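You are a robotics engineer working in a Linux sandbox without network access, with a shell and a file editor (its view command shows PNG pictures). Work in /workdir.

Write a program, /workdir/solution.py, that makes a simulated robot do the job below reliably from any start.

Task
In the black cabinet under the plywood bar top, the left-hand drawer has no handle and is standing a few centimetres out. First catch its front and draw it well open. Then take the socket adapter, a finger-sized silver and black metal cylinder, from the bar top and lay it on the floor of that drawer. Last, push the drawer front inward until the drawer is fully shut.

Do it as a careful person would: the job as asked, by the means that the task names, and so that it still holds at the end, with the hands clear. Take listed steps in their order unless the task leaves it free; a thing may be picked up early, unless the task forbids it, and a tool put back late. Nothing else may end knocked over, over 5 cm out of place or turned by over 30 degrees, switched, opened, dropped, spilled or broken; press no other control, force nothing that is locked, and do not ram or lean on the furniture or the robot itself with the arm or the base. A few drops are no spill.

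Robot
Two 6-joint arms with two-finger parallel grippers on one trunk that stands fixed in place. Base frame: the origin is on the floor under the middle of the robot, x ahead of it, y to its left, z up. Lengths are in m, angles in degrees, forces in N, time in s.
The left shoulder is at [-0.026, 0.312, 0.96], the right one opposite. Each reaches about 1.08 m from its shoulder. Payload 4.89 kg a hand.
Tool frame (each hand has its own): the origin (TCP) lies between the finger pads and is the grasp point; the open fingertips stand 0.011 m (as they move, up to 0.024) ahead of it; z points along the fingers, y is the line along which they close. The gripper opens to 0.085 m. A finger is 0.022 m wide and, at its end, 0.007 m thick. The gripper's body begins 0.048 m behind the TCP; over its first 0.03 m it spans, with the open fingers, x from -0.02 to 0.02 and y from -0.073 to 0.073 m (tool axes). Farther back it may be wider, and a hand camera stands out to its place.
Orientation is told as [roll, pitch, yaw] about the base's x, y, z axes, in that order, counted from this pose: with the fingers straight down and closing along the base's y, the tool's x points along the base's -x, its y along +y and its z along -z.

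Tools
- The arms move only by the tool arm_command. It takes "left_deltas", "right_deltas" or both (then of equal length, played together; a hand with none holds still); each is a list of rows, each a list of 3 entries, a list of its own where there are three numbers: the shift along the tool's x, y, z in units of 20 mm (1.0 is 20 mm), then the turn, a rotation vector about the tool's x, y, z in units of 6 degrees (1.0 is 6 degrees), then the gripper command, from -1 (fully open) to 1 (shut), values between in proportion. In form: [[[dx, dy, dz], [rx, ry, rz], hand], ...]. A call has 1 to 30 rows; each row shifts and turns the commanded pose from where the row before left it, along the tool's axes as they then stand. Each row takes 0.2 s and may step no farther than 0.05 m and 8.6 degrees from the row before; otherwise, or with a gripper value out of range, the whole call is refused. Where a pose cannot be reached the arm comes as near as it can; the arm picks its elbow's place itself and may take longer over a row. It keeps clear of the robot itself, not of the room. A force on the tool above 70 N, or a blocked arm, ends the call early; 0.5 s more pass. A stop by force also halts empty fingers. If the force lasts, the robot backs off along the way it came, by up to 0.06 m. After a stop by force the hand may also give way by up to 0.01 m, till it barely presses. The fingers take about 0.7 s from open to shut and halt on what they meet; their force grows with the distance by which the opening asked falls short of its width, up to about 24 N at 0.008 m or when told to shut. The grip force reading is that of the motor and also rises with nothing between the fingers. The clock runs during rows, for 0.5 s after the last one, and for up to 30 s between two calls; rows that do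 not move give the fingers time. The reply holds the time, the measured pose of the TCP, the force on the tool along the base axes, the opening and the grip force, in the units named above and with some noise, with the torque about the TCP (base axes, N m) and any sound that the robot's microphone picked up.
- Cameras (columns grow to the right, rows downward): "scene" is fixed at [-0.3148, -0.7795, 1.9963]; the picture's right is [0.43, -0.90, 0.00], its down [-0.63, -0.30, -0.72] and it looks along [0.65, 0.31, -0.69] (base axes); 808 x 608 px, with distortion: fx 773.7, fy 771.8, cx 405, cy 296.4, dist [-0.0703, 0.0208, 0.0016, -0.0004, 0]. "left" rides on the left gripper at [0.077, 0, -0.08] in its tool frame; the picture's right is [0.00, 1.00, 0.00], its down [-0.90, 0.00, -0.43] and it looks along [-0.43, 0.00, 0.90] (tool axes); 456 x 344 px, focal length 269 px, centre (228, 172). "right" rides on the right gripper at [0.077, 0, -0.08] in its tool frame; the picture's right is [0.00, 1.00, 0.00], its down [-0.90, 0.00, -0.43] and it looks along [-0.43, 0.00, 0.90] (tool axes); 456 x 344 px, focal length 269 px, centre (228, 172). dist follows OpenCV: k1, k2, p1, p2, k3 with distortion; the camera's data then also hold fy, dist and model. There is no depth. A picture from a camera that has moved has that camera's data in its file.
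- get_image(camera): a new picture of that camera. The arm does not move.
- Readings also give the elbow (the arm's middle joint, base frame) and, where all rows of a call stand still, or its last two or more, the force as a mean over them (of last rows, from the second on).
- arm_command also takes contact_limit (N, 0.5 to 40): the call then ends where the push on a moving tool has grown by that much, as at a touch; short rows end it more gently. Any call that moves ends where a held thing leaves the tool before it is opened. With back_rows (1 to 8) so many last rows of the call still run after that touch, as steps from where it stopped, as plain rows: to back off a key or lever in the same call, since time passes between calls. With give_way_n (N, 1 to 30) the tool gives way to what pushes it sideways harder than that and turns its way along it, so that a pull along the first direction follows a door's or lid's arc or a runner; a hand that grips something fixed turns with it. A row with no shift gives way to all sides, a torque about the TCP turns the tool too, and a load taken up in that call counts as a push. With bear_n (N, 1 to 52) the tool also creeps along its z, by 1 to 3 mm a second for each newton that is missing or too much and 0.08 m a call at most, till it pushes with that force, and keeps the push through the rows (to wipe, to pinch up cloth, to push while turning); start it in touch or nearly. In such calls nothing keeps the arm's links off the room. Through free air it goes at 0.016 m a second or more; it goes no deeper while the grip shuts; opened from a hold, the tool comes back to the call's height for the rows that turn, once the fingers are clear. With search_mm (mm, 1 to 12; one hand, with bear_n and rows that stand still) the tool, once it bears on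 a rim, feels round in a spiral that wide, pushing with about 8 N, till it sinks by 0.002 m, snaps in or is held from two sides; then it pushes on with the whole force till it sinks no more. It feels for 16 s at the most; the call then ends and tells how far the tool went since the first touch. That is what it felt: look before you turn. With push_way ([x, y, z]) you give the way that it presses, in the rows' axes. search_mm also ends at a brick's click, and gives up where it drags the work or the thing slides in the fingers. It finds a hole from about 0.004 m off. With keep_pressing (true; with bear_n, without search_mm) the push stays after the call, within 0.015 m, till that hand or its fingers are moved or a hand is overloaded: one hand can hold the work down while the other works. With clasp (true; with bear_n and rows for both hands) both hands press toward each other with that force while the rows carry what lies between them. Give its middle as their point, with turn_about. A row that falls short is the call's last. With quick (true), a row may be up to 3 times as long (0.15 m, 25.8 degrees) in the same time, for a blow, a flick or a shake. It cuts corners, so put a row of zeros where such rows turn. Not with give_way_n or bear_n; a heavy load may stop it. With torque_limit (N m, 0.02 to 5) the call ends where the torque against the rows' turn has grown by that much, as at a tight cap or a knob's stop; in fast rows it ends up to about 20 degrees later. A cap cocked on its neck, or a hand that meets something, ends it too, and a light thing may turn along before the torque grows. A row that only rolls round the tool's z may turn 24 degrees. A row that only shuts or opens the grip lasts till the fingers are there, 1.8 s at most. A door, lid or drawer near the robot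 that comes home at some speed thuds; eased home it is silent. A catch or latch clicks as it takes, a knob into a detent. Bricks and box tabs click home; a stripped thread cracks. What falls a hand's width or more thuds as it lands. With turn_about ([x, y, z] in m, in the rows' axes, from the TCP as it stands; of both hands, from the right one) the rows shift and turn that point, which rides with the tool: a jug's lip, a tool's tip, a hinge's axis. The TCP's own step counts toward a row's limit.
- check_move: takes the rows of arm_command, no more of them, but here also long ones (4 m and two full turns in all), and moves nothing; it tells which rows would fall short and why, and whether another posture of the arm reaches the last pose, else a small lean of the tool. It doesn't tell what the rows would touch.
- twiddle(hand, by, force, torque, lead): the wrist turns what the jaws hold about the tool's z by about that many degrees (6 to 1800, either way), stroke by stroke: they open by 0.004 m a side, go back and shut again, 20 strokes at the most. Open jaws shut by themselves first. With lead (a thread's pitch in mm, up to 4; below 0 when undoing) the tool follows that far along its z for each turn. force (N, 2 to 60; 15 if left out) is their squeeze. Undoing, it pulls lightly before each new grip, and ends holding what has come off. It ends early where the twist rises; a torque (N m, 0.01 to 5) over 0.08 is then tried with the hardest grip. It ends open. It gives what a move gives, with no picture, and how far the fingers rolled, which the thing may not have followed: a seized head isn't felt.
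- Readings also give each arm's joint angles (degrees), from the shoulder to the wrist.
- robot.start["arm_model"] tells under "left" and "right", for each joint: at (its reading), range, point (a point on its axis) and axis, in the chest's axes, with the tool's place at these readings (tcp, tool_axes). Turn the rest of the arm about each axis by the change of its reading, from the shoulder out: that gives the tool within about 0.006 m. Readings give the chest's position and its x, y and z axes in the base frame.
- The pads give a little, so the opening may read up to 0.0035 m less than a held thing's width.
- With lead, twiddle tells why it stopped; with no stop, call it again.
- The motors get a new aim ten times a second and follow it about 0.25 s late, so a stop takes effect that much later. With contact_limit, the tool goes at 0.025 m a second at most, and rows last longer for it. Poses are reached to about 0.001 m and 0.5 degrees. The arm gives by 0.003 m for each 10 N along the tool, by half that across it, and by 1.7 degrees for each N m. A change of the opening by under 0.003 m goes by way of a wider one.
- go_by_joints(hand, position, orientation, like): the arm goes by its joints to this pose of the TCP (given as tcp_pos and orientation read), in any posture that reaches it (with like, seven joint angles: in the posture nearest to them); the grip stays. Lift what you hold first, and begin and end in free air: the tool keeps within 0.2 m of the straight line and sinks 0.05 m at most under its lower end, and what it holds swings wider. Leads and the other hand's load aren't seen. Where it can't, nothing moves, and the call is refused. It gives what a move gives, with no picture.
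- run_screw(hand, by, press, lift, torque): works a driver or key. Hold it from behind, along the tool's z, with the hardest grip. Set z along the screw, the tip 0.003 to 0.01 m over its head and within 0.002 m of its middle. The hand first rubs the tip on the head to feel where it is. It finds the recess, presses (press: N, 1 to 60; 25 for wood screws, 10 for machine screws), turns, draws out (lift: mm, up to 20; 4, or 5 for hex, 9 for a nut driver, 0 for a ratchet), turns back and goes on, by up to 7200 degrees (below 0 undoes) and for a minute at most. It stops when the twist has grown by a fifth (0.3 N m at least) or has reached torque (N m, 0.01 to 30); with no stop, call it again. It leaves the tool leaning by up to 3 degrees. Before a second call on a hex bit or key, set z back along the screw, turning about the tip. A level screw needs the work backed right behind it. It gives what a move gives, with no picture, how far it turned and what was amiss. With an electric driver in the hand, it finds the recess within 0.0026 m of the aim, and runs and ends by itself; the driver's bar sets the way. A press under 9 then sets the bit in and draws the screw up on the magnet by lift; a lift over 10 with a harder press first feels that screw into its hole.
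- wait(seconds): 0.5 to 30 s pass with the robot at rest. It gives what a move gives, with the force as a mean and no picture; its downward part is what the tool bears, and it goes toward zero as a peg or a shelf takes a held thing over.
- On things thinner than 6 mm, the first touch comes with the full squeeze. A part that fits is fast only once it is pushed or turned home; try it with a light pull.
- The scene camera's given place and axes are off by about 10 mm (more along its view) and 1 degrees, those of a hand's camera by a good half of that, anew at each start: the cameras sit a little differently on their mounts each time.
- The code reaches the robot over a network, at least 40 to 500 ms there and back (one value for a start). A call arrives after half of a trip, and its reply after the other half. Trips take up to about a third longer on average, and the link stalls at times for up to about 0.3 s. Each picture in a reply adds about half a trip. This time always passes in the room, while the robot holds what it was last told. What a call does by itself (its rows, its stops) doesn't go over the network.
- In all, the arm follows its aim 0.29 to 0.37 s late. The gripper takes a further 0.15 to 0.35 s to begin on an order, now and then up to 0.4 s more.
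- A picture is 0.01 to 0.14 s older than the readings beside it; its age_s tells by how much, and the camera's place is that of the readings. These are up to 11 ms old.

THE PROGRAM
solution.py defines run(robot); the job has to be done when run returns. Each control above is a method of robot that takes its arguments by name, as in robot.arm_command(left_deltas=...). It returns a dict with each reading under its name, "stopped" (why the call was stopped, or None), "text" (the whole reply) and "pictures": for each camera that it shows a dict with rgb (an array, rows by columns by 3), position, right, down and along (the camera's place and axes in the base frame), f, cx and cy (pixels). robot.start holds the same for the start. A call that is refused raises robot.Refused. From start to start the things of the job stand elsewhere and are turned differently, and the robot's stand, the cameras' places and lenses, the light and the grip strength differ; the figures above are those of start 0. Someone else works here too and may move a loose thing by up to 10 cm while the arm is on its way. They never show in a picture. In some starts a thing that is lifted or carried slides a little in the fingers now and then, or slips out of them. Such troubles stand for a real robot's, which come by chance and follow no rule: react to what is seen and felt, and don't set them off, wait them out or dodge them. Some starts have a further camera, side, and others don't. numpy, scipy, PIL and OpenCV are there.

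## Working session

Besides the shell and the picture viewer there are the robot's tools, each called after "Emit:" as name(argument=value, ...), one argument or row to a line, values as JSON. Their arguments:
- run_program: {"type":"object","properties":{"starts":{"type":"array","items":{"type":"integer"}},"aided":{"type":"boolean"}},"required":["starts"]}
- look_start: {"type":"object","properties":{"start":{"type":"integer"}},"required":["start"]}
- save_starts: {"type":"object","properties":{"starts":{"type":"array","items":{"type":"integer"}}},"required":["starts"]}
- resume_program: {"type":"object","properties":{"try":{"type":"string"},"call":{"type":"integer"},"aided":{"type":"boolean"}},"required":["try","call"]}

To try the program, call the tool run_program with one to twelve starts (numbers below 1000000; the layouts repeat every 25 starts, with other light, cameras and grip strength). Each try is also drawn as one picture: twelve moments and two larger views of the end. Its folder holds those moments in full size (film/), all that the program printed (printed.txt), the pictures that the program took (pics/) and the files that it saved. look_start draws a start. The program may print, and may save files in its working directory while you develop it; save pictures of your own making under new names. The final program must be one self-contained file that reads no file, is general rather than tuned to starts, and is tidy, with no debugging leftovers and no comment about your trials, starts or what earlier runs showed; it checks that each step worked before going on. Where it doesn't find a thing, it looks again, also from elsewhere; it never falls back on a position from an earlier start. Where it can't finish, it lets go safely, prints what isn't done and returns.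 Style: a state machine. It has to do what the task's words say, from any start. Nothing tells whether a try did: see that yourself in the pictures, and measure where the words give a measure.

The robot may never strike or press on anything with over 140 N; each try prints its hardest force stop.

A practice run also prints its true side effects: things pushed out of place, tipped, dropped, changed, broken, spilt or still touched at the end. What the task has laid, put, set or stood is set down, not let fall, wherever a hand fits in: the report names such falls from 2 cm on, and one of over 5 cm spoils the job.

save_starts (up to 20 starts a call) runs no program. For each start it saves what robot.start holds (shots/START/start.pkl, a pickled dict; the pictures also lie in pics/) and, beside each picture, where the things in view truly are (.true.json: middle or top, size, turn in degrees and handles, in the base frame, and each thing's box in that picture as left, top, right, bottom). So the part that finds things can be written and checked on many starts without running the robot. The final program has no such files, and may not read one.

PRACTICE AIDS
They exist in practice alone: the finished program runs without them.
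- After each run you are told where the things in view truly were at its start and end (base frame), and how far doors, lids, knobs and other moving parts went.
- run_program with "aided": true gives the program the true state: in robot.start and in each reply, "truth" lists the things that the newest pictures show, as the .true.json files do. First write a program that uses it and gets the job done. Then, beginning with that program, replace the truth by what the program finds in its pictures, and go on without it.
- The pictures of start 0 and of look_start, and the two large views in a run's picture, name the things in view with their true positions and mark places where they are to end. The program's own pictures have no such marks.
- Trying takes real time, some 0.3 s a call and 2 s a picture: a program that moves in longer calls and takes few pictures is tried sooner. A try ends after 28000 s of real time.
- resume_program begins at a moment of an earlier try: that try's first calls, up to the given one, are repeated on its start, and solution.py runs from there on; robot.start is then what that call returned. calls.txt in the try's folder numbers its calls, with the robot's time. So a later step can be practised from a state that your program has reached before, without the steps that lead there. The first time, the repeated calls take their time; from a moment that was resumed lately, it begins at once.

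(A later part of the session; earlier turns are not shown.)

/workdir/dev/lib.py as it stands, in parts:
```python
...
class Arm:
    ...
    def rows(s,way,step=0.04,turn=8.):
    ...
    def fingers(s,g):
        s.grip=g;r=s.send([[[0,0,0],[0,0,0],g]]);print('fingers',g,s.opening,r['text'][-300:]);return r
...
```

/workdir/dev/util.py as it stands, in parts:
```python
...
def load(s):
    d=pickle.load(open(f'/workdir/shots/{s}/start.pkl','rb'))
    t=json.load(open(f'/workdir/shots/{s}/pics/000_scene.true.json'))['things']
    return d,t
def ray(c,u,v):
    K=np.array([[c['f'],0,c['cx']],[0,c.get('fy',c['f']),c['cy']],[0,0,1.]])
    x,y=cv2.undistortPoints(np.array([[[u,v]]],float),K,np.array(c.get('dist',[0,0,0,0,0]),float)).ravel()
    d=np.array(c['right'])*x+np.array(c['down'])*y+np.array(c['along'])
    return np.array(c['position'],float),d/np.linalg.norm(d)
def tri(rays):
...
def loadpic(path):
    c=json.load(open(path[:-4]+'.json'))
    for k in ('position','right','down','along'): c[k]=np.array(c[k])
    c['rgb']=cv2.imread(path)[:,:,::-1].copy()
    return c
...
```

View /workdir/pics/z.png

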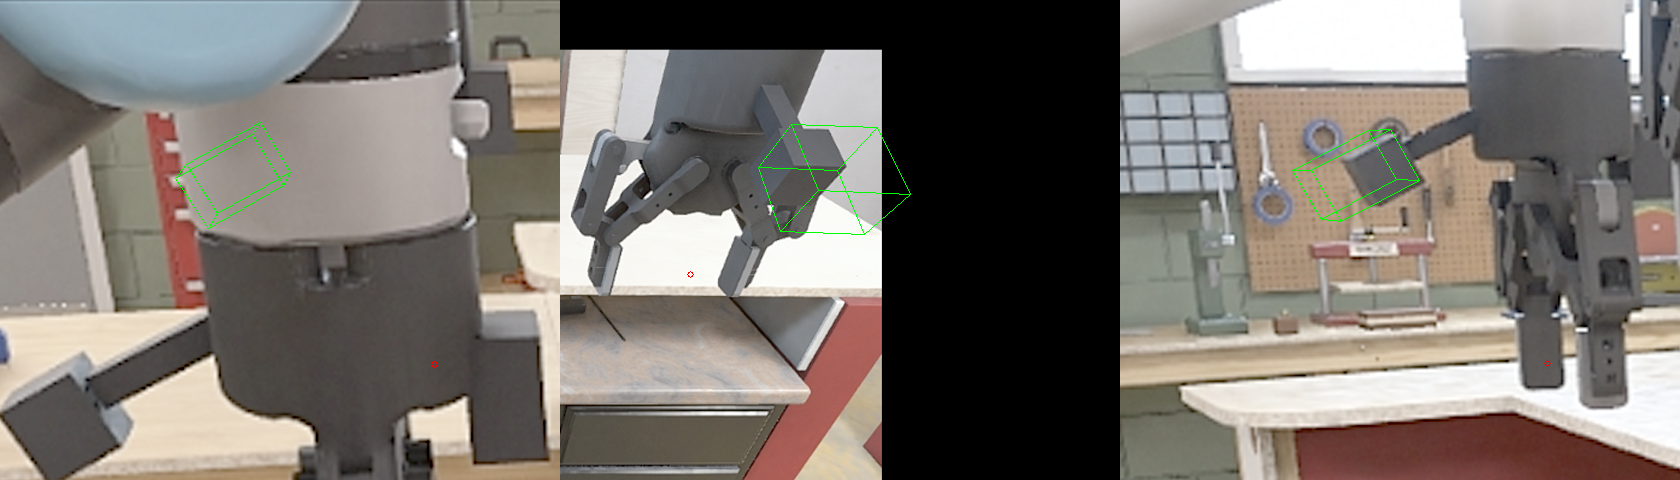

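```bash
cd /workdir; cat > dev/p1_head.py <<'E'
"""Open the handleless drawer, lay the socket adapter on its floor, shut the drawer.

Everything is found with the hand cameras, each calibrated on its own fingers.
Cabinet frame: the origin is on the floor under the middle of the drawer's opening,
x points into the cabinet, y to the left, z up. Lengths in m, angles in degrees.
"""
import itertools
from dataclasses import dataclass

import cv2
import numpy as np
from scipy import ndimage
from scipy.optimize import least_squares
from scipy.spatial.transform import Rotation

# Sizes of the furniture, in the cabinet frame.
BAR_EDGE, BAR_BACK, BAR_UNDER, BAR_TOP = 0.039, 0.60, 1.06, 1.08
LIP_X, LIP_Z, COUNTER_TOP = -0.036, 0.879, 0.914
COUNTER_LEFT, COUNTER_RIGHT = 0.26, -0.68
FRONT_TOP, FRONT_BOTTOM, FRONT_THICK, FRONT_HALF = 0.851, 0.695, 0.0195, 0.2
WALL_TOP, WALL_INNER, WALL_OUTER = 0.812, 0.161, 0.175
FLOOR_Z, FLOOR_START, FLOOR_END = 0.722, 0.03, 0.368   # start, end: behind the front
DRAW_TO, WELL_OPEN = 0.352, 0.335

# The adapter.
LENGTH, RADIUS, BLACK_RADIUS = 0.075, 0.011, 0.009

# The hand, in the tool frame.
FULL_OPENING, FINGER_HALF, TIP_OPEN, TIP_SHUT = 0.085, 0.011, 0.011, 0.024
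LENS = np.array([0.077, 0.0, -0.08])
LENS_AXES = np.array([[0, 1, 0], [-0.9026, 0, -0.4304], [-0.4304, 0, 0.9026]]).T
UP = np.array([0.0, 0.0, 1.0])
POINTING_DOWN = np.diag([-1.0, 1.0, -1.0])


class GiveUp(Exception):
    """The job can't be carried on."""


# ---------------------------------------------------------------- geometry

def turn(axis, degrees):
    """Rotation matrix (or a stack of them) about the axis 'x', 'y' or 'z'."""
    angle = np.radians(np.asarray(degrees, float))[..., None]
    return Rotation.from_rotvec(angle * np.eye(3)["xyz".index(axis)]).as_matrix()


def tool_axes(heading, lean, spin=0.0):
    """Tool axes with the fingers leaning from straight down toward a heading.

    With spin 0 the camera hangs under the leaning hand, with 180 it rides on top.
    """
    return turn("z", heading) @ turn("y", -np.asarray(lean)) @ POINTING_DOWN @ turn("z", spin)


def level(heading):
    """Level unit vector (or a stack of them) along a heading."""
    return turn("z", heading)[..., 0]


def wrapped(degrees, period=360.0):
    return (degrees + period / 2) % period - period / 2


def grid(*ranges):
    return np.array(list(itertools.product(*ranges)), float)


def points(x, y, z):
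    return np.stack(np.broadcast_arrays(x, y, z), -1).astype(float)


def tip_length(opening):
    """How far the fingertips stand ahead of the TCP at an opening."""
    return TIP_SHUT - (TIP_SHUT - TIP_OPEN) * (opening / FULL_OPENING) ** 2


@dataclass
class Cabinet:
    """Where the cabinet stands in the base frame, and how far the drawer is out."""
    x: float
    y: float
    yaw: float
    opening: float = 0.0

    def to_base(self, local):
        return np.asarray(local, float) @ turn("z", self.yaw).T + [self.x, self.y, 0]

    def to_local(self, place):
        return (np.asarray(place) - [self.x, self.y, 0]) @ turn("z", self.yaw)

    def tool(self, lean, spin=0.0):
        return tool_axes(self.yaw, lean, spin)

    def clearance(self, places):
        """Distance of base-frame points from the furniture."""
        front = -self.opening
        boxes = np.array([
            [[BAR_EDGE, -1.0, BAR_UNDER], [0.8, 2.0, BAR_TOP]],
            [[LIP_X - 0.002, COUNTER_RIGHT, LIP_Z], [0.6, COUNTER_LEFT, COUNTER_TOP]],
            [[-FRONT_THICK, COUNTER_RIGHT, 0], [0.6, -WALL_OUTER, LIP_Z]],
            [[0, WALL_OUTER, 0], [0.6, COUNTER_LEFT, LIP_Z]],
            [[0, -WALL_OUTER, WALL_TOP], [0.6, WALL_OUTER, LIP_Z]],
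            [[front - FRONT_THICK, -FRONT_HALF, FRONT_BOTTOM], [front, FRONT_HALF, FRONT_TOP]],
            [[front, WALL_INNER, FRONT_BOTTOM], [0, WALL_OUTER, WALL_TOP]],
            [[front, -WALL_OUTER, FRONT_BOTTOM], [0, -WALL_INNER, WALL_TOP]],
            [[front, -WALL_OUTER, FRONT_BOTTOM], [0.6, WALL_OUTER, FLOOR_Z + 0.01]]])
        local = self.to_local(places)[..., None, :]
        outside = np.maximum(np.maximum(boxes[:, 0] - local, local - boxes[:, 1]), 0)
        return np.linalg.norm(outside, axis=-1).min(-1)


E
cat > dev/p2_see.py <<'E'
# ---------------------------------------------------------------- seeing

class View:
    """A hand camera's picture, its place corrected by the mount's shift and turn."""

    def __init__(self, picture, mount):
        axes = np.column_stack([picture["right"], picture["down"], picture["along"]])
        self.position = np.asarray(picture["position"]) + axes @ mount[:3]
        self.axes = axes @ Rotation.from_rotvec(mount[3:]).as_matrix()
        self.f = picture["f"]
        self.centre = np.array([picture["cx"], picture["cy"]]) - 0.5
        self.rgb = np.ascontiguousarray(picture["rgb"], np.uint8)
        self.shade = np.log(self.rgb.mean(2) + 15).astype(np.float32)
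        self.clear = self._beside_fingers()

    def _beside_fingers(self):
        """Mask of the pixels that the open fingers can't cover."""
        mask = np.ones(self.shade.shape, np.uint8)
        outline = np.array([[0.9, 0.7], [0.9, 0.38], [0.5, 0.1], [0.28, 0.1],
                            [0.25, 0.38], [0.37, 0.7]])
        for side in (-1, 1):
            cv2.fillPoly(mask, [np.int32(self.centre + self.f * outline * [side, 1])], 0)
        return mask > 0

    def project(self, places):
        seen = (places - self.position) @ self.axes
        return self.centre + self.f * seen[..., :2] / np.maximum(seen[..., 2:], 1e-4)

    def on_plane(self, pixels, height):
        """Where the rays through the pixels meet a level plane."""
        flat = (np.asarray(pixels, float) - self.centre) / self.f
        rays = points(flat[..., 0], flat[..., 1], 1) @ self.axes.T
        run = (height - self.position[2]) / np.minimum(rays[..., 2:], -1e-4)
        return self.position + rays * run

    def sample(self, places, image=None):
        """The image's values at base-frame points, NaN where they are not seen."""
        image = np.where(self.clear, self.shade if image is None else image, np.nan)
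        pixels = self.project(places)
        return ndimage.map_coordinates(image, [pixels[..., 1], pixels[..., 0]],
                                       order=1, cval=np.nan)


def finger_outline():
    """Tool-frame points on the open fingertips' outline, and the outline's direction."""
    places, directions = [], []
    for side in (-1, 1):
        corners = np.array([[0.0095, 0.0502, 0.0032], [0.0095, 0.0502, 0.0092],
                            [0.0095, 0.0421, 0.0092], [-0.0095, 0.0421, 0.0092],
                            [-0.0095, 0.0421, -0.02]]) * [1, side, 1]
        for a, b in zip(corners, corners[1:]):
            for share in np.linspace(0.2, 0.8, 5):
                places.append(a + share * (b - a))
                directions.append(side * (a - b))
    return np.array(places), np.array(directions)


def fit_mount(view):
    """The camera's shift and turn on its mount, from the fingers against a light ground."""
    outline, direction = finger_outline()
    grey = ndimage.gaussian_filter(view.rgb.mean(2), 0.7)

    def pixels(places, shift, rotation=np.eye(3)):
        seen = ((places - LENS) @ LENS_AXES - shift) @ rotation
        return view.centre + view.f * seen[..., :2] / seen[..., 2:]

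    def grey_at(at):
        return ndimage.map_coordinates(grey, [at[..., 1], at[..., 0]], order=1, mode="nearest")

    along = pixels(outline + 0.01 * direction, 0) - pixels(outline, 0)
    outward = along[:, ::-1] * [1, -1] / np.linalg.norm(along, axis=1, keepdims=True)
    shifts = grid(*[np.arange(-0.015, 0.0151, 0.001)] * 3)
    at = pixels(outline, shifts[:, None])
    contrast = (grey_at(at + 2.5 * outward) - grey_at(at - 2.5 * outward)).mean(1)
    at = at[contrast.argmax()]

    offsets = np.arange(-5, 5.01, 0.1)
    across = at[:, None] + offsets[:, None] * outward[:, None]
    step = grey_at(across + outward[:, None]) - grey_at(across - outward[:, None])
    weight = np.maximum(step - 0.8 * step.max(1, keepdims=True), 1e-9)
    edge = at + outward * (weight @ offsets / weight.sum(1))[:, None]

    def misses(mount):
        model = pixels(outline, mount[:3], Rotation.from_rotvec(mount[3:]).as_matrix())
        return np.r_[((model - edge) * outward).sum(1), mount[:3] / 0.008, mount[3:] / 0.008]

    fit = least_squares(misses, np.r_[shifts[contrast.argmax()], 0, 0, 0],
                        loss="soft_l1", x_scale=0.01)
    good = (np.abs(fit.fun[:len(edge)]) < 1) & (step.max(1) > 25)
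    return fit.x if good.mean() > 0.8 else None


def contrast_at(views, poses, groups):
    """For each pose (x, y, yaw): how much lighter each group's light points are than its dark."""
    rotations = turn("z", poses[:, 2]).transpose(0, 2, 1)
    origins = points(poses[:, :1], poses[:, 1:2], 0)
    scores = []
    for light, dark in groups:
        light, dark = (p.reshape(-1, 3) @ rotations + origins for p in (light, dark))
        steps = np.hstack([np.clip(v.sample(light) - v.sample(dark), -1, 1) for v in views])
        seen = np.isfinite(steps).sum(1)
        scores.append(np.nansum(steps, 1) / np.maximum(seen, 0.3 * light.shape[1]))
    return np.array(scores)


def edge_pairs(line, toward_light, width):
    offsets = np.multiply.outer([0.3 * width, 0.6 * width, width], toward_light)[:, None]
    return line + offsets, line - offsets


def refine_cabinet(views, cabinet):
    """Fit the counter's lip and left end. None if they don't show near the given pose."""
    beside_drawer = np.r_[np.arange(-0.6, -0.21, 0.02), np.arange(0.2, 0.245, 0.006)]
    lip = points(LIP_X, beside_drawer, LIP_Z)
    end = points(np.arange(-0.02, 0.13, 0.01), COUNTER_LEFT, COUNTER_TOP - 0.003)
    pose = np.array([cabinet.x, cabinet.y, cabinet.yaw])
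    for reach, width in ((0.05, 0.014), (0.008, 0.005)):
        span = np.linspace(-reach, reach, 25)
        for group, moves in ((edge_pairs(lip, [1, 0, 0], width), grid(span, [0], span * 120)),
                             (edge_pairs(end, [0, -1, 0], width), grid([0], span * 1.5, [0]))):
            poses = pose + moves @ turn("z", pose[2]).T
            score = contrast_at(views, poses, [group])[0]
            if score.max() < 0.35:
                return None
            pose = poses[score.argmax()]
    return Cabinet(*pose, cabinet.opening)


def find_cabinet(views):
    """Search the room ahead for a light counter over a black front, with a free left end."""
    y = np.linspace(-0.6, 0.2, 14)
    x = np.linspace(0.0, 0.12, 4)
    z = np.linspace(0.2, 0.5, 4)
    groups = [(points(LIP_X + 0.02, y, COUNTER_TOP), points(np.where(y > -0.2, -0.08, -0.02), y, 0.8)),
              (points(-0.07, y, 0.1), points(-0.02, y, 0.25)),
              (points(x, COUNTER_LEFT - 0.03, COUNTER_TOP), points(x, COUNTER_LEFT + 0.03, COUNTER_TOP)),
              (points(-0.02, 0.3, z), points(-0.02, 0.17, z))]
    lines = grid(np.arange(0.4, 1.21, 0.015), np.arange(-0.7, 0.71, 0.1), np.arange(-90, 91, 3))

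    def as_poses(rows):
        return rows[:, :1] * level(rows[:, 2]) + rows[:, 1:2] * level(rows[:, 2] + 90) + rows * UP

    best = lines[np.argsort(-contrast_at(views, as_poses(lines), groups[:2]).sum(0))[:600]]
    poses = as_poses((best[:, None] + grid([0], np.arange(-0.1, 0.11, 0.02), [0])).reshape(-1, 3))
    score = np.array([1, 1, 1, 0.5]) @ contrast_at(views, poses, groups)
    if score.max() < 1.7:
        return None
    return refine_cabinet(views, Cabinet(*poses[score.argmax()]))


def measure_opening(view, cabinet):
    """How far the drawer is out, from where light wood shows behind the black front.

    The camera has to stand nearer to the robot than the front. None if no wood shows.
    """
    lip = cabinet.to_base([LIP_X, 0, LIP_Z])
    last = cabinet.to_local(view.on_plane(view.project(lip), FRONT_TOP))[0]
    x = np.arange(cabinet.to_local(view.position)[0], last - 0.004, 0.001)
    strip = cabinet.to_base(points(x[:, None], np.linspace(-0.13, 0.13, 53), FRONT_TOP))
    red, _, blue = np.moveaxis(view.rgb.astype(np.float32), 2, 0)
    wood = view.sample(strip, np.log(np.maximum(red + 2 * np.minimum(red - blue, 0), 0) + 15))
    wood = np.array([np.percentile(row[np.isfinite(row)], 70) if np.isfinite(row).sum() > 10
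                     else np.nan for row in wood])
    steps = np.nan_to_num([np.percentile(wood[i + 2:i + 12], 20) - np.median(wood[i - 24:i - 1])
                           for i in range(24, len(x) - 11)])
    if not len(steps) or steps.max() < 0.35:
        return None
    first = np.flatnonzero(steps > max(0.35, 0.6 * steps.max()))[0] + 24
    rise = np.nan_to_num(wood[first + 1:first + 13] - wood[first - 3:first + 9])
    return -x[first - 1 + rise.argmax()]


E
cat > dev/t1.py <<'E'
import sys,time;sys.path.insert(0,'/workdir/dev')
from util import load
exec(open('dev/p1_head.py').read()+open('dev/p2_see.py').read())
import pickle
def truecab(t):
    h=np.array(t[0]['handles'][0]);a=-np.array(t[0]['axis']);yaw=np.degrees(np.arctan2(a[1],a[0]))
    o=h+level(yaw)*(0.0133+t[0]['now'])+level(yaw+90)*0.002
    return Cabinet(o[0],o[1],yaw,t[0]['now'])
if __name__=='__main__':
  for s in range(25):
    d,t=load(s);T=truecab(t);t0=time.time()
    vs=[View(d['pictures'][k],np.zeros(6)) for k in ('left','right')]
    c=find_cabinet(vs)
    if c is None: print(s,None);continue
    print(s,(T.to_local([c.x,c.y,0])*1e3).round(0)[:2],round(c.yaw-T.yaw,1),[measure_opening(v,c) and round(measure_opening(v,c),3) for v in vs],round(time.time()-t0,1))
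  for r in ('006_start3','006_start5'):
    log=pickle.load(open(f'runs/{r}/log.pkl','rb'))
    m=fit_mount(View(log[0][4],np.zeros(6)));print(m[:3]*1e3,np.degrees(m[3:]))
    T=truecab(load(int(r[-1]))[1])
    for i in (1,2,3,6,9):
        v=View(log[i][4],m);c=refine_cabinet([v],T)
        print(i,c and ((T.to_local([c.x,c.y,0])*1e3).round(1)[:2],round(c.yaw-T.yaw,1),measure_opening(v,c)))
E
python3 dev/t1.py
```

```text
0 [-17.  -1.] 0.5 [np.float64(0.063), np.float64(0.059)] 2.7
1 [  9. -11.] 2.3 [np.float64(0.068), None] 2.5
2 [ 1. -6.] 0.6 [np.float64(0.067), np.float64(0.059)] 2.6
3 [3. 9.] 0.2 [np.float64(0.061), np.float64(0.06)] 2.5
4 [-2.  3.] 1.5 [None, None] 2.5
5 [-1. -3.] 1.1 [np.float64(0.059), np.float64(0.058)] 2.6
6 [-3. -2.] 0.3 [np.float64(0.061), np.float64(0.059)] 2.5
7 [-1.  0.] 0.1 [np.float64(0.063), np.float64(0.052)] 2.5
8 [12. -0.] 1.6 [np.float64(0.068), np.float64(0.089)] 2.6
9 [-8.  7.] 0.3 [np.float64(0.075), np.float64(0.06)] 2.5
10 [-5.  1.] 0.5 [np.float64(0.079), None] 2.3
11 [-0. -2.] 0.1 [np.float64(0.074), np.float64(0.064)] 2.6
12 [2. 3.] -2.8 [np.float64(0.076), np.float64(0.07)] 2.6
13 [3. 2.] 0.1 [np.float64(0.061), np.float64(0.061)] 2.6
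14 [-2.  5.] -2.7 [np.float64(0.07), np.float64(0.072)] 2.5
15 [-4.  1.] -0.4 [np.float64(0.053), np.float64(0.064)] 2.4
16 [0. 4.] -0.1 [np.float64(0.062), np.float64(0.066)] 2.6
17 [5. 2.] -0.5 [np.float64(0.061), np.float64(0.064)] 2.6
18 [-7. -1.] -1.5 [np.float64(0.059), None] 1.7
19 [2. 0.] -0.1 [np.float64(0.062), np.float64(0.061)] 1.4
20 None
21 [-2. -2.] 0.1 [np.float64(0.063), np.float64(0.059)] 1.6
22 [8. 0.] -0.1 [np.float64(0.058), np.float64(0.062)] 1.6
23 [ 25. -11.] 5.2 [None, np.float64(0.098)] 2.0
24 [-1.  7.] -2.9 [np.float64(0.057), np.float64(0.074)] 1.8
[-3.0615 -0.8752  5.8141] [-0.1003 -0.0892  0.424 ]
1 None
2 (array([-17.7,   5. ]), np.float64(-4.5), np.float64(0.04446121310156842))
3 None
6 None
9 None
[-4.1064 -2.1243 -3.8274] [0.1197 0.0277 0.7258]
1 None
2 (array([-17.7,   5. ]), np.float64(-4.6), np.float64(0.0451626044143133))
3 None
6 None
9 None
```

```bash
cd /workdir; python3 - <<'E'
s=open('dev/p2_see.py').read()
s=s.replace("""    beside_drawer = np.r_[np.arange(-0.6, -0.21, 0.02), np.arange(0.2, 0.245, 0.006)]
    lip = points(LIP_X, beside_drawer, LIP_Z)
""","""    lip = points(LIP_X, np.arange(-0.6, 0.245, 0.015), LIP_Z)
""")
s=s.replace("np.clip(v.sample(light) - v.sample(dark), -1, 1)","np.clip(v.sample(light) - v.sample(dark), -0.8, 0.8)")
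s=s.replace("""            if score.max() < 0.35:
                return None""","""            if DBG: print('   ',round(score.max(),2),end='')
            if score.max() < 0.3:
                return None""").replace("""    if score.max() < 1.7:""","""    if DBG: print('coarse',round(score.max(),2),poses[score.argmax()].round(2),end='')
    if score.max() < 1.5:""")
open('dev/p2_see.py','w').write(s)
E
sed -i 's/^import pickle/import pickle;DBG=1/' dev/t1.py; python3 dev/t1.py | sed 's/np.float64//g'
```

```text
coarse 2.75 [  0.71  -0.49 -48.  ]    0.67    0.67    0.69    0.640 [-17.  -1.] 0.5 [(0.063), (0.059)] 2.0
coarse 2.76 [ 0.79  0.06 -3.  ]    0.66    0.79    0.4    0.631 [  9. -12.] 2.8 [(0.081), None] 1.5
coarse 2.76 [0.72 0.1  0.  ]    0.65    0.78    0.44    0.72 [-0. -6.] 0.9 [(0.065), (0.058)] 1.5
coarse 2.69 [0.79 0.12 0.  ]    0.7    0.8    0.67    0.83 [ 4. 10.] 0.2 [(0.062), (0.061)] 1.6
coarse 2.78 [0.87 0.12 0.  ]    0.62    0.8    0.4    0.794 [-4.  2.] 1.8 [(0.094), None] 1.9
coarse 2.75 [ 0.69 -0.08  3.  ]    0.62    0.8    0.53    0.85 [ 3. -3.] 0.2 [(0.062), (0.062)] 1.5
coarse 2.76 [ 0.72 -0.12  3.  ]    0.69    0.8    0.62    0.86 [-1. -1.] 0.2 [(0.063), (0.06)] 1.6
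coarse 2.75 [ 0.72  0.06 -3.  ]    0.55    0.8    0.36    0.777 [ 4. -1.] 1.3 [(0.067), (0.058)] 1.6
coarse 2.79 [0.81 0.02 0.  ]    0.66    0.8    0.45    0.788 [12. -0.] 2.0 [(0.067), (0.057)] 2.2
coarse 2.73 [0.74 0.06 3.  ]    0.63    0.8    0.52    0.769 [-7.  6.] 0.2 [(0.076), (0.061)] 1.8
coarse 2.7 [0.78 0.16 0.  ]    0.66    0.8    0.5    0.810 [-6.  0.] 0.7 [(0.063), (0.058)] 1.7
coarse 2.76 [0.72 0.16 3.  ]    0.62    0.73    0.56    0.6211 [-1. -2.] 0.2 [(0.074), (0.064)] 1.5
coarse 2.74 [ 0.79 -0.08  0.  ]    0.52    0.8    0.39    0.7212 [3. 4.] -3.2 [None, (0.07)] 1.5
coarse 2.77 [ 0.81  0.14 -3.  ]    0.75    0.8    0.69    0.813 [5. 2.] -0.1 [(0.078), (0.063)] 1.7
coarse 2.72 [ 0.75 -0.02 -3.  ]    0.59    0.78    0.36    0.6614 [1. 5.] -3.2 [(0.074), (0.076)] 1.6
coarse 2.66 [ 0.72 -0.2   0.  ]    0.56    0.8    0.4    0.7415 [-3.  2.] -1.5 [(0.051), (0.066)] 1.4
coarse 2.78 [ 0.8   0.08 -3.  ]    0.62    0.8    0.49    0.816 [-0.  3.] -0.2 [(0.061), (0.065)] 1.5
coarse 2.79 [ 0.79 -0.08  0.  ]    0.64    0.8    0.6    0.817 [6. 2.] -0.6 [(0.062), (0.065)] 1.6
coarse 2.78 [0.85 0.12 0.  ]    0.58    0.8    0.43    0.818 [-6. -0.] -1.8 [(0.06), None] 1.5
coarse 2.74 [0.75 0.16 0.  ]    0.6    0.8    0.52    0.7719 [ 2. -1.] 0.1 [(0.062), (0.061)] 1.5
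coarse 2.08 [ 0.79 -0.06  3.  ]    0.57    0.31    0.38    0.220 None
coarse 2.72 [0.73 0.12 0.  ]    0.68    0.8    0.6    0.821 [-3. -4.] 0.0 [(0.063), (0.058)] 1.4
coarse 2.72 [ 0.75  0.08 -3.  ]    0.57    0.77    0.51    0.822 [10. -0.] -0.3 [(0.061), (0.063)] 1.4
coarse 2.77 [ 0.8  -0.16 -3.  ]    0.6    0.77    0.44    0.7323 [-4. -3.] -2.9 [None, (0.069)] 1.4
coarse 2.73 [ 0.67 -0.08  0.  ]    0.52    0.75    0.37    0.6924 [-2.  7.] -2.9 [(0.056), (0.074)] 1.4
[-3.0615 -0.8752  5.8141] [-0.1003 -0.0892  0.424 ]
    0.47    0.091 None
    0.7    0.8    0.74    0.82 (array([0.8, 2. ]), (-0.1), (0.0613305415034415))
    0.76    0.013 None
    0.8    0.086 None
    0.74    0.129 None
[-4.1064 -2.1243 -3.8274] [0.1197 0.0277 0.7258]
    0.43    0.161 None
    0.62    0.8    0.67    0.82 (array([1.5, 1. ]), (-0.1), (0.06095388953720304))
    0.68    0.023 None
    0.79    0.146 None
    0.58    0.189 None
```

```bash
cd /workdir; python3 - <<'E'
s=open('dev/p2_see.py').read()
s=s.replace("            if DBG: print('   ',round(score.max(),2),end='')\n","")
s=s.replace("    if DBG: print('coarse',round(score.max(),2),poses[score.argmax()].round(2),end='')\n","")
s=s.replace("""    if score.max() < 1.5:
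        return None
    return refine_cabinet(views, Cabinet(*poses[score.argmax()]))
""","""    return Cabinet(*poses[score.argmax()]) if score.max() > 1.5 else None
""").replace("def find_cabinet","def guess_cabinet")
s+='''@dataclass
class Adapter:
    """The adapter at rest: its middle, and the heading of its silver end."""
    middle: np.ndarray
    heading: float

    @property
    def ground(self):
        return self.middle[2] - RADIUS

    def outline(self):
        along, across = level(self.heading), level(self.heading + 90)
        angle = np.linspace(0, 2 * np.pi, 16, endpoint=False)[:, None]
        ring = np.cos(angle) * across + np.sin(angle) * UP
        rings = ((LENGTH / 2, RADIUS), (0, RADIUS), (-LENGTH / 2, BLACK_RADIUS))
        return self.middle + np.vstack([at * along + radius * ring for at, radius in rings])


def fit_adapter(view, blob, ground):
    """Fit the adapter's shape to a blob of pixels. Gives it and the misfit in m."""
    pixels = np.argwhere(blob)[:, ::-1].astype(float)
    flat = view.on_plane(pixels, ground + RADIUS)
    middle = flat.mean(0)
    scale = (middle - view.position) @ view.axes[:, 2] / view.f
    directions = level(np.arange(0, 360, 11.25))[:, :2].T
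    extent = (pixels @ directions).max(0) + 0.3

    def placed(pose):
        return Adapter(np.array([pose[0], pose[1], ground + RADIUS]), pose[2])

    def misses(pose):
        return scale * ((view.project(placed(pose).outline()) @ directions).max(0) - extent)

    first = min(([*middle[:2], h] for h in range(0, 180, 10)),
                key=lambda pose: np.abs(misses(pose)).sum())
    line = middle + np.linspace(0.008, 0.03, 12)[:, None] * level(first[2])
    if np.nansum(view.sample(line) - view.sample(2 * middle - line)) < 0:
        first[2] += 180
    fit = least_squares(misses, first, x_scale=[0.001, 0.001, 1], loss="soft_l1", f_scale=0.002)
    return placed(fit.x), np.sqrt(np.mean(fit.fun ** 2))


def find_adapter(view, ground, is_open_ground):
    """The adapter on a plain level surface; is_open_ground tells where that surface shows."""
    rows, columns = np.indices(view.shade.shape)
    region = view.clear & is_open_ground(view.on_plane(np.dstack([columns, rows]), ground))
    if region.sum() < 2000:
        return None
    filled = np.where(region[..., None], view.rgb, np.median(view.rgb[region], 0)).astype(np.uint8)
    change = np.log((cv2.medianBlur(filled, 121) + 10.0) / (filled + 10.0))
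    dark = change.mean(2)
    bluish = ndimage.uniform_filter(change[..., 0] - change[..., 2], 2)
    marked = ndimage.binary_closing((dark > 0.35) | (bluish > 0.13), np.ones((3, 3)))
    labels, count = ndimage.label(marked, np.ones((3, 3)))
    best, least = None, 0.004
    for label in range(1, count + 1):
        blob = labels == label
        if blob.sum() < 60 or np.percentile(dark[blob], 80) < 0.7:
            continue
        adapter, misfit = fit_adapter(view, blob, ground)
        if misfit < least:
            best, least = adapter, misfit
    return best


class FloorMap:
    """The drawer's floor seen from above: how far each place is from what lies there."""
    CELL = 0.002

    def __init__(self, view, cabinet):
        self.cabinet = cabinet
        self.x = np.arange(FLOOR_START, FLOOR_END + 0.03, self.CELL) - cabinet.opening
        self.y = np.arange(-WALL_INNER + 0.006, WALL_INNER - 0.006, self.CELL)
        shade = view.sample(cabinet.to_base(points(self.x[:, None], self.y, FLOOR_Z + 0.005)))
        seen = np.isfinite(shade)
        shade = np.where(seen, shade, np.median(shade[seen]))
        wood = ndimage.grey_closing(shade, size=(21, 21))
        free = seen & (shade > wood - 0.45) & (wood > np.median(shade) - 0.8)
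        self.room = ndimage.distance_transform_edt(np.pad(free, 1))[1:-1, 1:-1] * self.CELL

    def room_at(self, places):
        local = self.cabinet.to_local(places)
        cells = [(local[..., 0] - self.x[0]) / self.CELL, (local[..., 1] - self.y[0]) / self.CELL]
        return ndimage.map_coordinates(self.room, cells, order=1)

    def spots(self):
        """Places for the adapter, lengthwise in the drawer, and the room round it and the fingers."""
        x = self.x[self.x < FLOOR_END - self.cabinet.opening - LENGTH / 2]
        middles = grid(x[::2], self.y[::3], [FLOOR_Z + RADIUS])
        footprint = np.vstack([grid(np.linspace(-LENGTH / 2, LENGTH / 2, 12), [-RADIUS, RADIUS], [0]),
                               grid(np.linspace(-0.014, 0.014, 4), [-0.026, -0.018, 0.018, 0.026], [0])])
        room = self.room_at(self.cabinet.to_base(middles[:, None] + footprint)).min(1)
        return self.cabinet.to_base(middles), room


'''
open('dev/p2_see.py','w').write(s)
E
cat > dev/p3_move.py <<'E'
# ---------------------------------------------------------------- moving

class ArmModel:
    """Inverse kinematics of one arm (elbow up), worked out in the left arm's mirror image."""

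    def __init__(self, side, start):
        model = start["arm_model"][side]
        at, axes = np.array(model["point"]), np.array(model["axis"])
        self.hand = 1 if side == "left" else -1
        self.mirror = np.diag([1.0, self.hand, 1.0])
        self.base = at[0] + start["chest position"]
        self.upper = np.linalg.norm(np.cross(at[3] - at[1], axes[1]))
        self.fore = np.linalg.norm(np.cross(at[4] - at[3], axes[1]))
        self.aside = abs((at[5] - at[0]) @ axes[1])
        self.link = abs((at[6] - at[5]) @ axes[5])
        self.tool = abs((np.array(model["tcp"]) - at[5]) @ axes[6])
        self.limits = np.delete(np.array(model["range"]), 2, 0)

    def solve(self, tcp, axes):
        """For stacks of poses: joint angles, spare reach, and spheres that cover the arm."""
        place, tool = (tcp - self.base) @ self.mirror, self.mirror @ axes @ self.mirror
        ahead = tool[..., 2]
        wrist = place - self.tool * ahead
        span = np.maximum(np.hypot(wrist[:, 0], wrist[:, 1]), self.aside)
        heading = np.degrees(np.arctan2(wrist[:, 1], wrist[:, 0]) + np.arcsin(self.aside / span))
        forward, outward = level(heading), level(heading + 90)
        link = np.cross(ahead, outward)
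        link /= np.linalg.norm(link, axis=1, keepdims=True)
        knuckle = wrist - self.link * link
        fore_end = knuckle + self.aside * outward
        distance = np.linalg.norm(fore_end, axis=1)
        bend = np.arccos(np.clip((distance ** 2 - self.upper ** 2 - self.fore ** 2)
                                 / (2 * self.upper * self.fore), -1, 1))
        lean = (np.arctan2((fore_end * forward).sum(1), fore_end[:, 2])
                - np.arctan2(self.fore * np.sin(bend), self.upper + self.fore * np.cos(bend)))
        joints = np.degrees(np.column_stack([
            -np.radians(heading), lean, bend,
            lean + bend + np.arctan2(link[:, 2], (link * forward).sum(1)),
            np.arccos(-(ahead * outward).sum(1)),
            np.arctan2(-(link * tool[..., 1]).sum(1), -(link * tool[..., 0]).sum(1))]))
        elbow = self.upper * (np.sin(lean)[:, None] * forward + np.cos(lean)[:, None] * UP)
        links = [elbow + share * (fore_end - elbow) for share in np.linspace(0.3, 1, 6)]
        links += [fore_end + 0.03 * outward, fore_end - 0.06 * outward, knuckle,
                  knuckle - 0.02 * link, wrist - 0.02 * ahead]
        links += [place - back * ahead for back in (0.12, 0.16, 0.2)]
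        hand = np.array([[0, -0.053, -0.066], [0, 0, -0.066], [0, 0.053, -0.066],
                         LENS - 0.0125 * LENS_AXES[:, 2]])
        centres = np.concatenate([np.stack(links, 1) @ self.mirror + self.base,
                                  tcp[:, None] + hand @ axes.transpose(0, 2, 1)], 1)
        radii = np.r_[[0.044] * len(links), [0.021] * len(hand)]
        return joints, self.upper + self.fore - distance, centres, radii

    def margins(self, tcp, axes, cabinet):
        """Spare reach (negative beyond a joint's range) and clearance from the furniture."""
        tcp, axes = np.reshape(tcp, (-1, 3)), np.reshape(axes, (-1, 3, 3))
        axes = np.broadcast_to(axes, (len(tcp), 3, 3))
        joints, spare, centres, radii = self.solve(tcp, axes)
        in_range = ((joints[:, [0, 1, 3, 4, 5]] > self.limits[[0, 1, 3, 4, 5], 0] + 6)
                    & (joints[:, [0, 1, 3, 4, 5]] < self.limits[[0, 1, 3, 4, 5], 1] - 6)).all(1)
        in_range &= (joints[:, 2] < self.limits[2, 1] - 6) & (np.abs(joints[:, 4] - 90) < 60)
        return np.where(in_range, spare, -1), (cabinet.clearance(centres) - radii).min(1)

    def roll(self, tcp, axes):
        """The last joint's angle at a pose, as a turn about the tool's z."""
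        return -self.hand * self.solve(tcp[None], axes[None])[0][0, 5]


class Hand:
    """One arm with its gripper and camera."""

    def __init__(self, robot, side):
        self.robot, self.side = robot, side
        self.model = ArmModel(side, robot.start)
        self.grip = -1.0
        self.mount = None
        self.parked = False
        self._read(robot.start)

    def _read(self, reply):
        self.tcp = np.array(reply[f"{self.side}_tcp_pos"])
        angles = reply[f"{self.side}_orientation"]
        self.axes = Rotation.from_euler("xyz", angles, degrees=True).as_matrix() @ POINTING_DOWN
        self.opening = reply[f"{self.side}_opening"]

    def _send(self, rows, **options):
        """Play rows; False if they were stopped."""
        for first in range(0, len(rows), 30):
            reply = self.robot.arm_command(
                **{f"{self.side}_deltas": rows[first:first + 30]}, **options)
            self._read(reply)
            if reply["stopped"]:
                return False
        return True

    def _still(self, count):
        return [[[0, 0, 0], [0, 0, 0], self.grip]] * count

    def move(self, *poses, speed=0.2, touch=None):
        """Go straight through poses (place, axes). False if the way ended early.

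        With touch, the way ends where the push on the hand has grown by so many N.
        """
        tcp, axes, rows = self.tcp, self.axes, []
        for place, target in poses:
            swing = Rotation.from_matrix(axes.T @ target).as_rotvec(degrees=True)
            count = int(max(np.linalg.norm(place - tcp) / (0.2 * speed),
                            np.linalg.norm(swing) / 8)) + 1
            for _ in range(count):
                shift = (place - tcp) / count @ axes
                rows.append([(shift / 0.02).tolist(), (swing / count / 6).tolist(), self.grip])
                axes = axes @ Rotation.from_rotvec(swing / count, degrees=True).as_matrix()
            tcp = place
        self.parked = False
        if not self._send(rows + self._still(2), **({"contact_limit": touch} if touch else {})):
            return False
        skew = np.degrees(Rotation.from_matrix(self.axes.T @ axes).magnitude())
        return np.linalg.norm(self.tcp - tcp) < 0.012 and skew < 4

    def swing_to(self, place, axes):
        """Poses on the straight way to a pose that turn the last joint within its range."""
        roll = self.model.roll(place, axes) - self.model.roll(self.tcp, self.axes)
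        rest = Rotation.from_matrix(self.axes.T @ axes @ turn("z", -roll)).as_rotvec()
        shares = np.linspace(0, 1, int(abs(roll) // 100) + 2)[1:]
        return [(self.tcp + share * (place - self.tcp),
                 self.axes @ Rotation.from_rotvec(share * rest).as_matrix() @ turn("z", share * roll))
                for share in shares]

    def set_opening(self, opening):
        self.grip = float(np.clip(1 - 2 * opening / FULL_OPENING, -1, 1))
        self._send(self._still(1))
        self._send(self._still(2))

    def look(self):
        picture = self.robot.get_image(camera=self.side)["pictures"][self.side]
        return View(picture, np.zeros(6) if self.mount is None else self.mount)


E
cat > dev/t2.py <<'E'
import sys,time;sys.path.insert(0,'/workdir/dev')
from util import load,loadpic
from t1 import truecab
exec(open('dev/p1_head.py').read()+open('dev/p2_see.py').read()+open('dev/p3_move.py').read())
import pickle
np.set_printoptions(precision=3,suppress=True,linewidth=150)
for r in ('006_start3','006_start5'):
    log=pickle.load(open(f'runs/{r}/log.pkl','rb'));d,t=load(int(r[-1]))
    M=ArmModel(log[0][0],d);print(M.upper,M.fore,M.aside,M.link,M.tool)
    q=M.solve(np.array([l[1] for l in log]),np.array([l[2] for l in log]))[0]
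    print(np.abs(q-np.delete(np.array([l[3] for l in log]),2,1)).max(0))
    m=fit_mount(View(log[0][4],np.zeros(6)));T=Cabinet(**truecab(t).__dict__)
    def onbar(p): x=T.to_local(p)[...,0];return (x>BAR_EDGE+0.008)&(x<BAR_BACK)
    t0=time.time();a=find_adapter(View(log[0][4],m),BAR_TOP,onbar);print(a,t[1]['centre'],t[1]['yaw'],time.time()-t0)
    T.opening=0.339
    F=FloorMap(View(log[13][4],m),T);P,room=F.spots();k=np.argsort(-room)[:5];print(T.to_local(P[k]),room[k])
    cv2.imwrite('pics/z.png',cv2.resize(np.clip(F.room*8000,0,255).astype(np.uint8),None,fx=3,fy=3))
    if r[-1]=='3':
        for f in ('025','027','030'):
            print(find_adapter(View(loadpic(f'runs/004_start3/pics/{f}_left.png'),m),BAR_TOP,onbar))
E
python3 dev/t2.py
```

```text
0.4249801931179424 0.39198150753418226 0.13401628 0.09991555999999999 0.24210985000000004
[0.092 0.067 0.126 0.13  0.149 0.098]
None [0.941, 0.237, 1.091] -132.0 0.07310867309570312
[[-0.009 -0.065  0.733]
 [-0.009 -0.071  0.733]
 [-0.013 -0.071  0.733]
 [-0.017 -0.071  0.733]
 [-0.013 -0.065  0.733]] [0.025 0.024 0.024 0.024 0.023]
Adapter(middle=array([0.94 , 0.24 , 1.091]), heading=np.float64(47.067407054644555))
Adapter(middle=array([0.942, 0.239, 1.091]), heading=np.float64(45.72687779960963))
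Adapter(middle=array([0.941, 0.239, 1.091]), heading=np.float64(47.55781812414379))
0.425010320293643 0.3919493941998763 0.13399085 0.10000000000000003 0.24210000000000004
[0.078 0.059 0.097 0.088 0.132 0.085]
None [0.951, -0.343, 1.091] -27.0 0.05481767654418945
[[-0.009 -0.071  0.733]
 [-0.013 -0.071  0.733]
 [-0.017 -0.071  0.733]
 [-0.009  0.061  0.733]
 [-0.013  0.061  0.733]] [0.026 0.025 0.023 0.021 0.021]
```

```bash
cd /workdir && ls . dev runs && cat dev/p1_head.py
```

```text
.:
dev
pics
runs
shots
solution.py
start0

dev:
ba.py
cal.pkl
ex1.py
ex2.py
ex3.py
f1.py
lib.py
mont.py
p1_head.py
p2_see.py
p3_move.py
t.py
t1.py
t2.py
util.py
xs.py

runs:
003_start3
004_start3
005_start3
006_start3
006_start5
"""Open the handleless drawer, lay the socket adapter on its floor, shut the drawer.

Everything is found with the hand cameras, each calibrated on its own fingers.
Cabinet frame: the origin is on the floor under the middle of the drawer's opening,
x points into the cabinet, y to the left, z up. Lengths in m, angles in degrees.
"""
import itertools
from dataclasses import dataclass

import cv2
import numpy as np
from scipy import ndimage
from scipy.optimize import least_squares
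from scipy.spatial.transform import Rotation

# Sizes of the furniture, in the cabinet frame.
BAR_EDGE, BAR_BACK, BAR_UNDER, BAR_TOP = 0.039, 0.60, 1.06, 1.08
LIP_X, LIP_Z, COUNTER_TOP = -0.036, 0.879, 0.914
COUNTER_LEFT, COUNTER_RIGHT = 0.26, -0.68
FRONT_TOP, FRONT_BOTTOM, FRONT_THICK, FRONT_HALF = 0.851, 0.695, 0.0195, 0.2
WALL_TOP, WALL_INNER, WALL_OUTER = 0.812, 0.161, 0.175
FLOOR_Z, FLOOR_START, FLOOR_END = 0.722, 0.03, 0.368   # start, end: behind the front
DRAW_TO, WELL_OPEN = 0.352, 0.335

# The adapter.
LENGTH, RADIUS, BLACK_RADIUS = 0.075, 0.011, 0.009

# The hand, in the tool frame.
FULL_OPENING, FINGER_HALF, TIP_OPEN, TIP_SHUT = 0.085, 0.011, 0.011, 0.024
LENS = np.array([0.077, 0.0, -0.08])
LENS_AXES = np.array([[0, 1, 0], [-0.9026, 0, -0.4304], [-0.4304, 0, 0.9026]]).T
UP = np.array([0.0, 0.0, 1.0])
POINTING_DOWN = np.diag([-1.0, 1.0, -1.0])


class GiveUp(Exception):
    """The job can't be carried on."""


# ---------------------------------------------------------------- geometry

def turn(axis, degrees):
    """Rotation matrix (or a stack of them) about the axis 'x', 'y' or 'z'."""
    angle = np.radians(np.asarray(degrees, float))[..., None]
    return Rotation.from_rotvec(angle * np.eye(3)["xyz".index(axis)]).as_matrix()


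def tool_axes(heading, lean, spin=0.0):
    """Tool axes with the fingers leaning from straight down toward a heading.

    With spin 0 the camera hangs under the leaning hand, with 180 it rides on top.
    """
    return turn("z", heading) @ turn("y", -np.asarray(lean)) @ POINTING_DOWN @ turn("z", spin)


def level(heading):
    """Level unit vector (or a stack of them) along a heading."""
    return turn("z", heading)[..., 0]


def wrapped(degrees, period=360.0):
    return (degrees + period / 2) % period - period / 2


def grid(*ranges):
    return np.array(list(itertools.product(*ranges)), float)


def points(x, y, z):
    return np.stack(np.broadcast_arrays(x, y, z), -1).astype(float)


def tip_length(opening):
    """How far the fingertips stand ahead of the TCP at an opening."""
    return TIP_SHUT - (TIP_SHUT - TIP_OPEN) * (opening / FULL_OPENING) ** 2


@dataclass
class Cabinet:
    """Where the cabinet stands in the base frame, and how far the drawer is out."""
    x: float
    y: float
    yaw: float
    opening: float = 0.0

    def to_base(self, local):
        return np.asarray(local, float) @ turn("z", self.yaw).T + [self.x, self.y, 0]

    def to_local(self, place):
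        return (np.asarray(place) - [self.x, self.y, 0]) @ turn("z", self.yaw)

    def tool(self, lean, spin=0.0):
        return tool_axes(self.yaw, lean, spin)

    def clearance(self, places):
        """Distance of base-frame points from the furniture."""
        front = -self.opening
        boxes = np.array([
            [[BAR_EDGE, -1.0, BAR_UNDER], [0.8, 2.0, BAR_TOP]],
            [[LIP_X - 0.002, COUNTER_RIGHT, LIP_Z], [0.6, COUNTER_LEFT, COUNTER_TOP]],
            [[-FRONT_THICK, COUNTER_RIGHT, 0], [0.6, -WALL_OUTER, LIP_Z]],
            [[0, WALL_OUTER, 0], [0.6, COUNTER_LEFT, LIP_Z]],
            [[0, -WALL_OUTER, WALL_TOP], [0.6, WALL_OUTER, LIP_Z]],
            [[front - FRONT_THICK, -FRONT_HALF, FRONT_BOTTOM], [front, FRONT_HALF, FRONT_TOP]],
            [[front, WALL_INNER, FRONT_BOTTOM], [0, WALL_OUTER, WALL_TOP]],
            [[front, -WALL_OUTER, FRONT_BOTTOM], [0, -WALL_INNER, WALL_TOP]],
            [[front, -WALL_OUTER, FRONT_BOTTOM], [0.6, WALL_OUTER, FLOOR_Z + 0.01]]])
        local = self.to_local(places)[..., None, :]
        outside = np.maximum(np.maximum(boxes[:, 0] - local, local - boxes[:, 1]), 0)
        return np.linalg.norm(outside, axis=-1).min(-1)
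```

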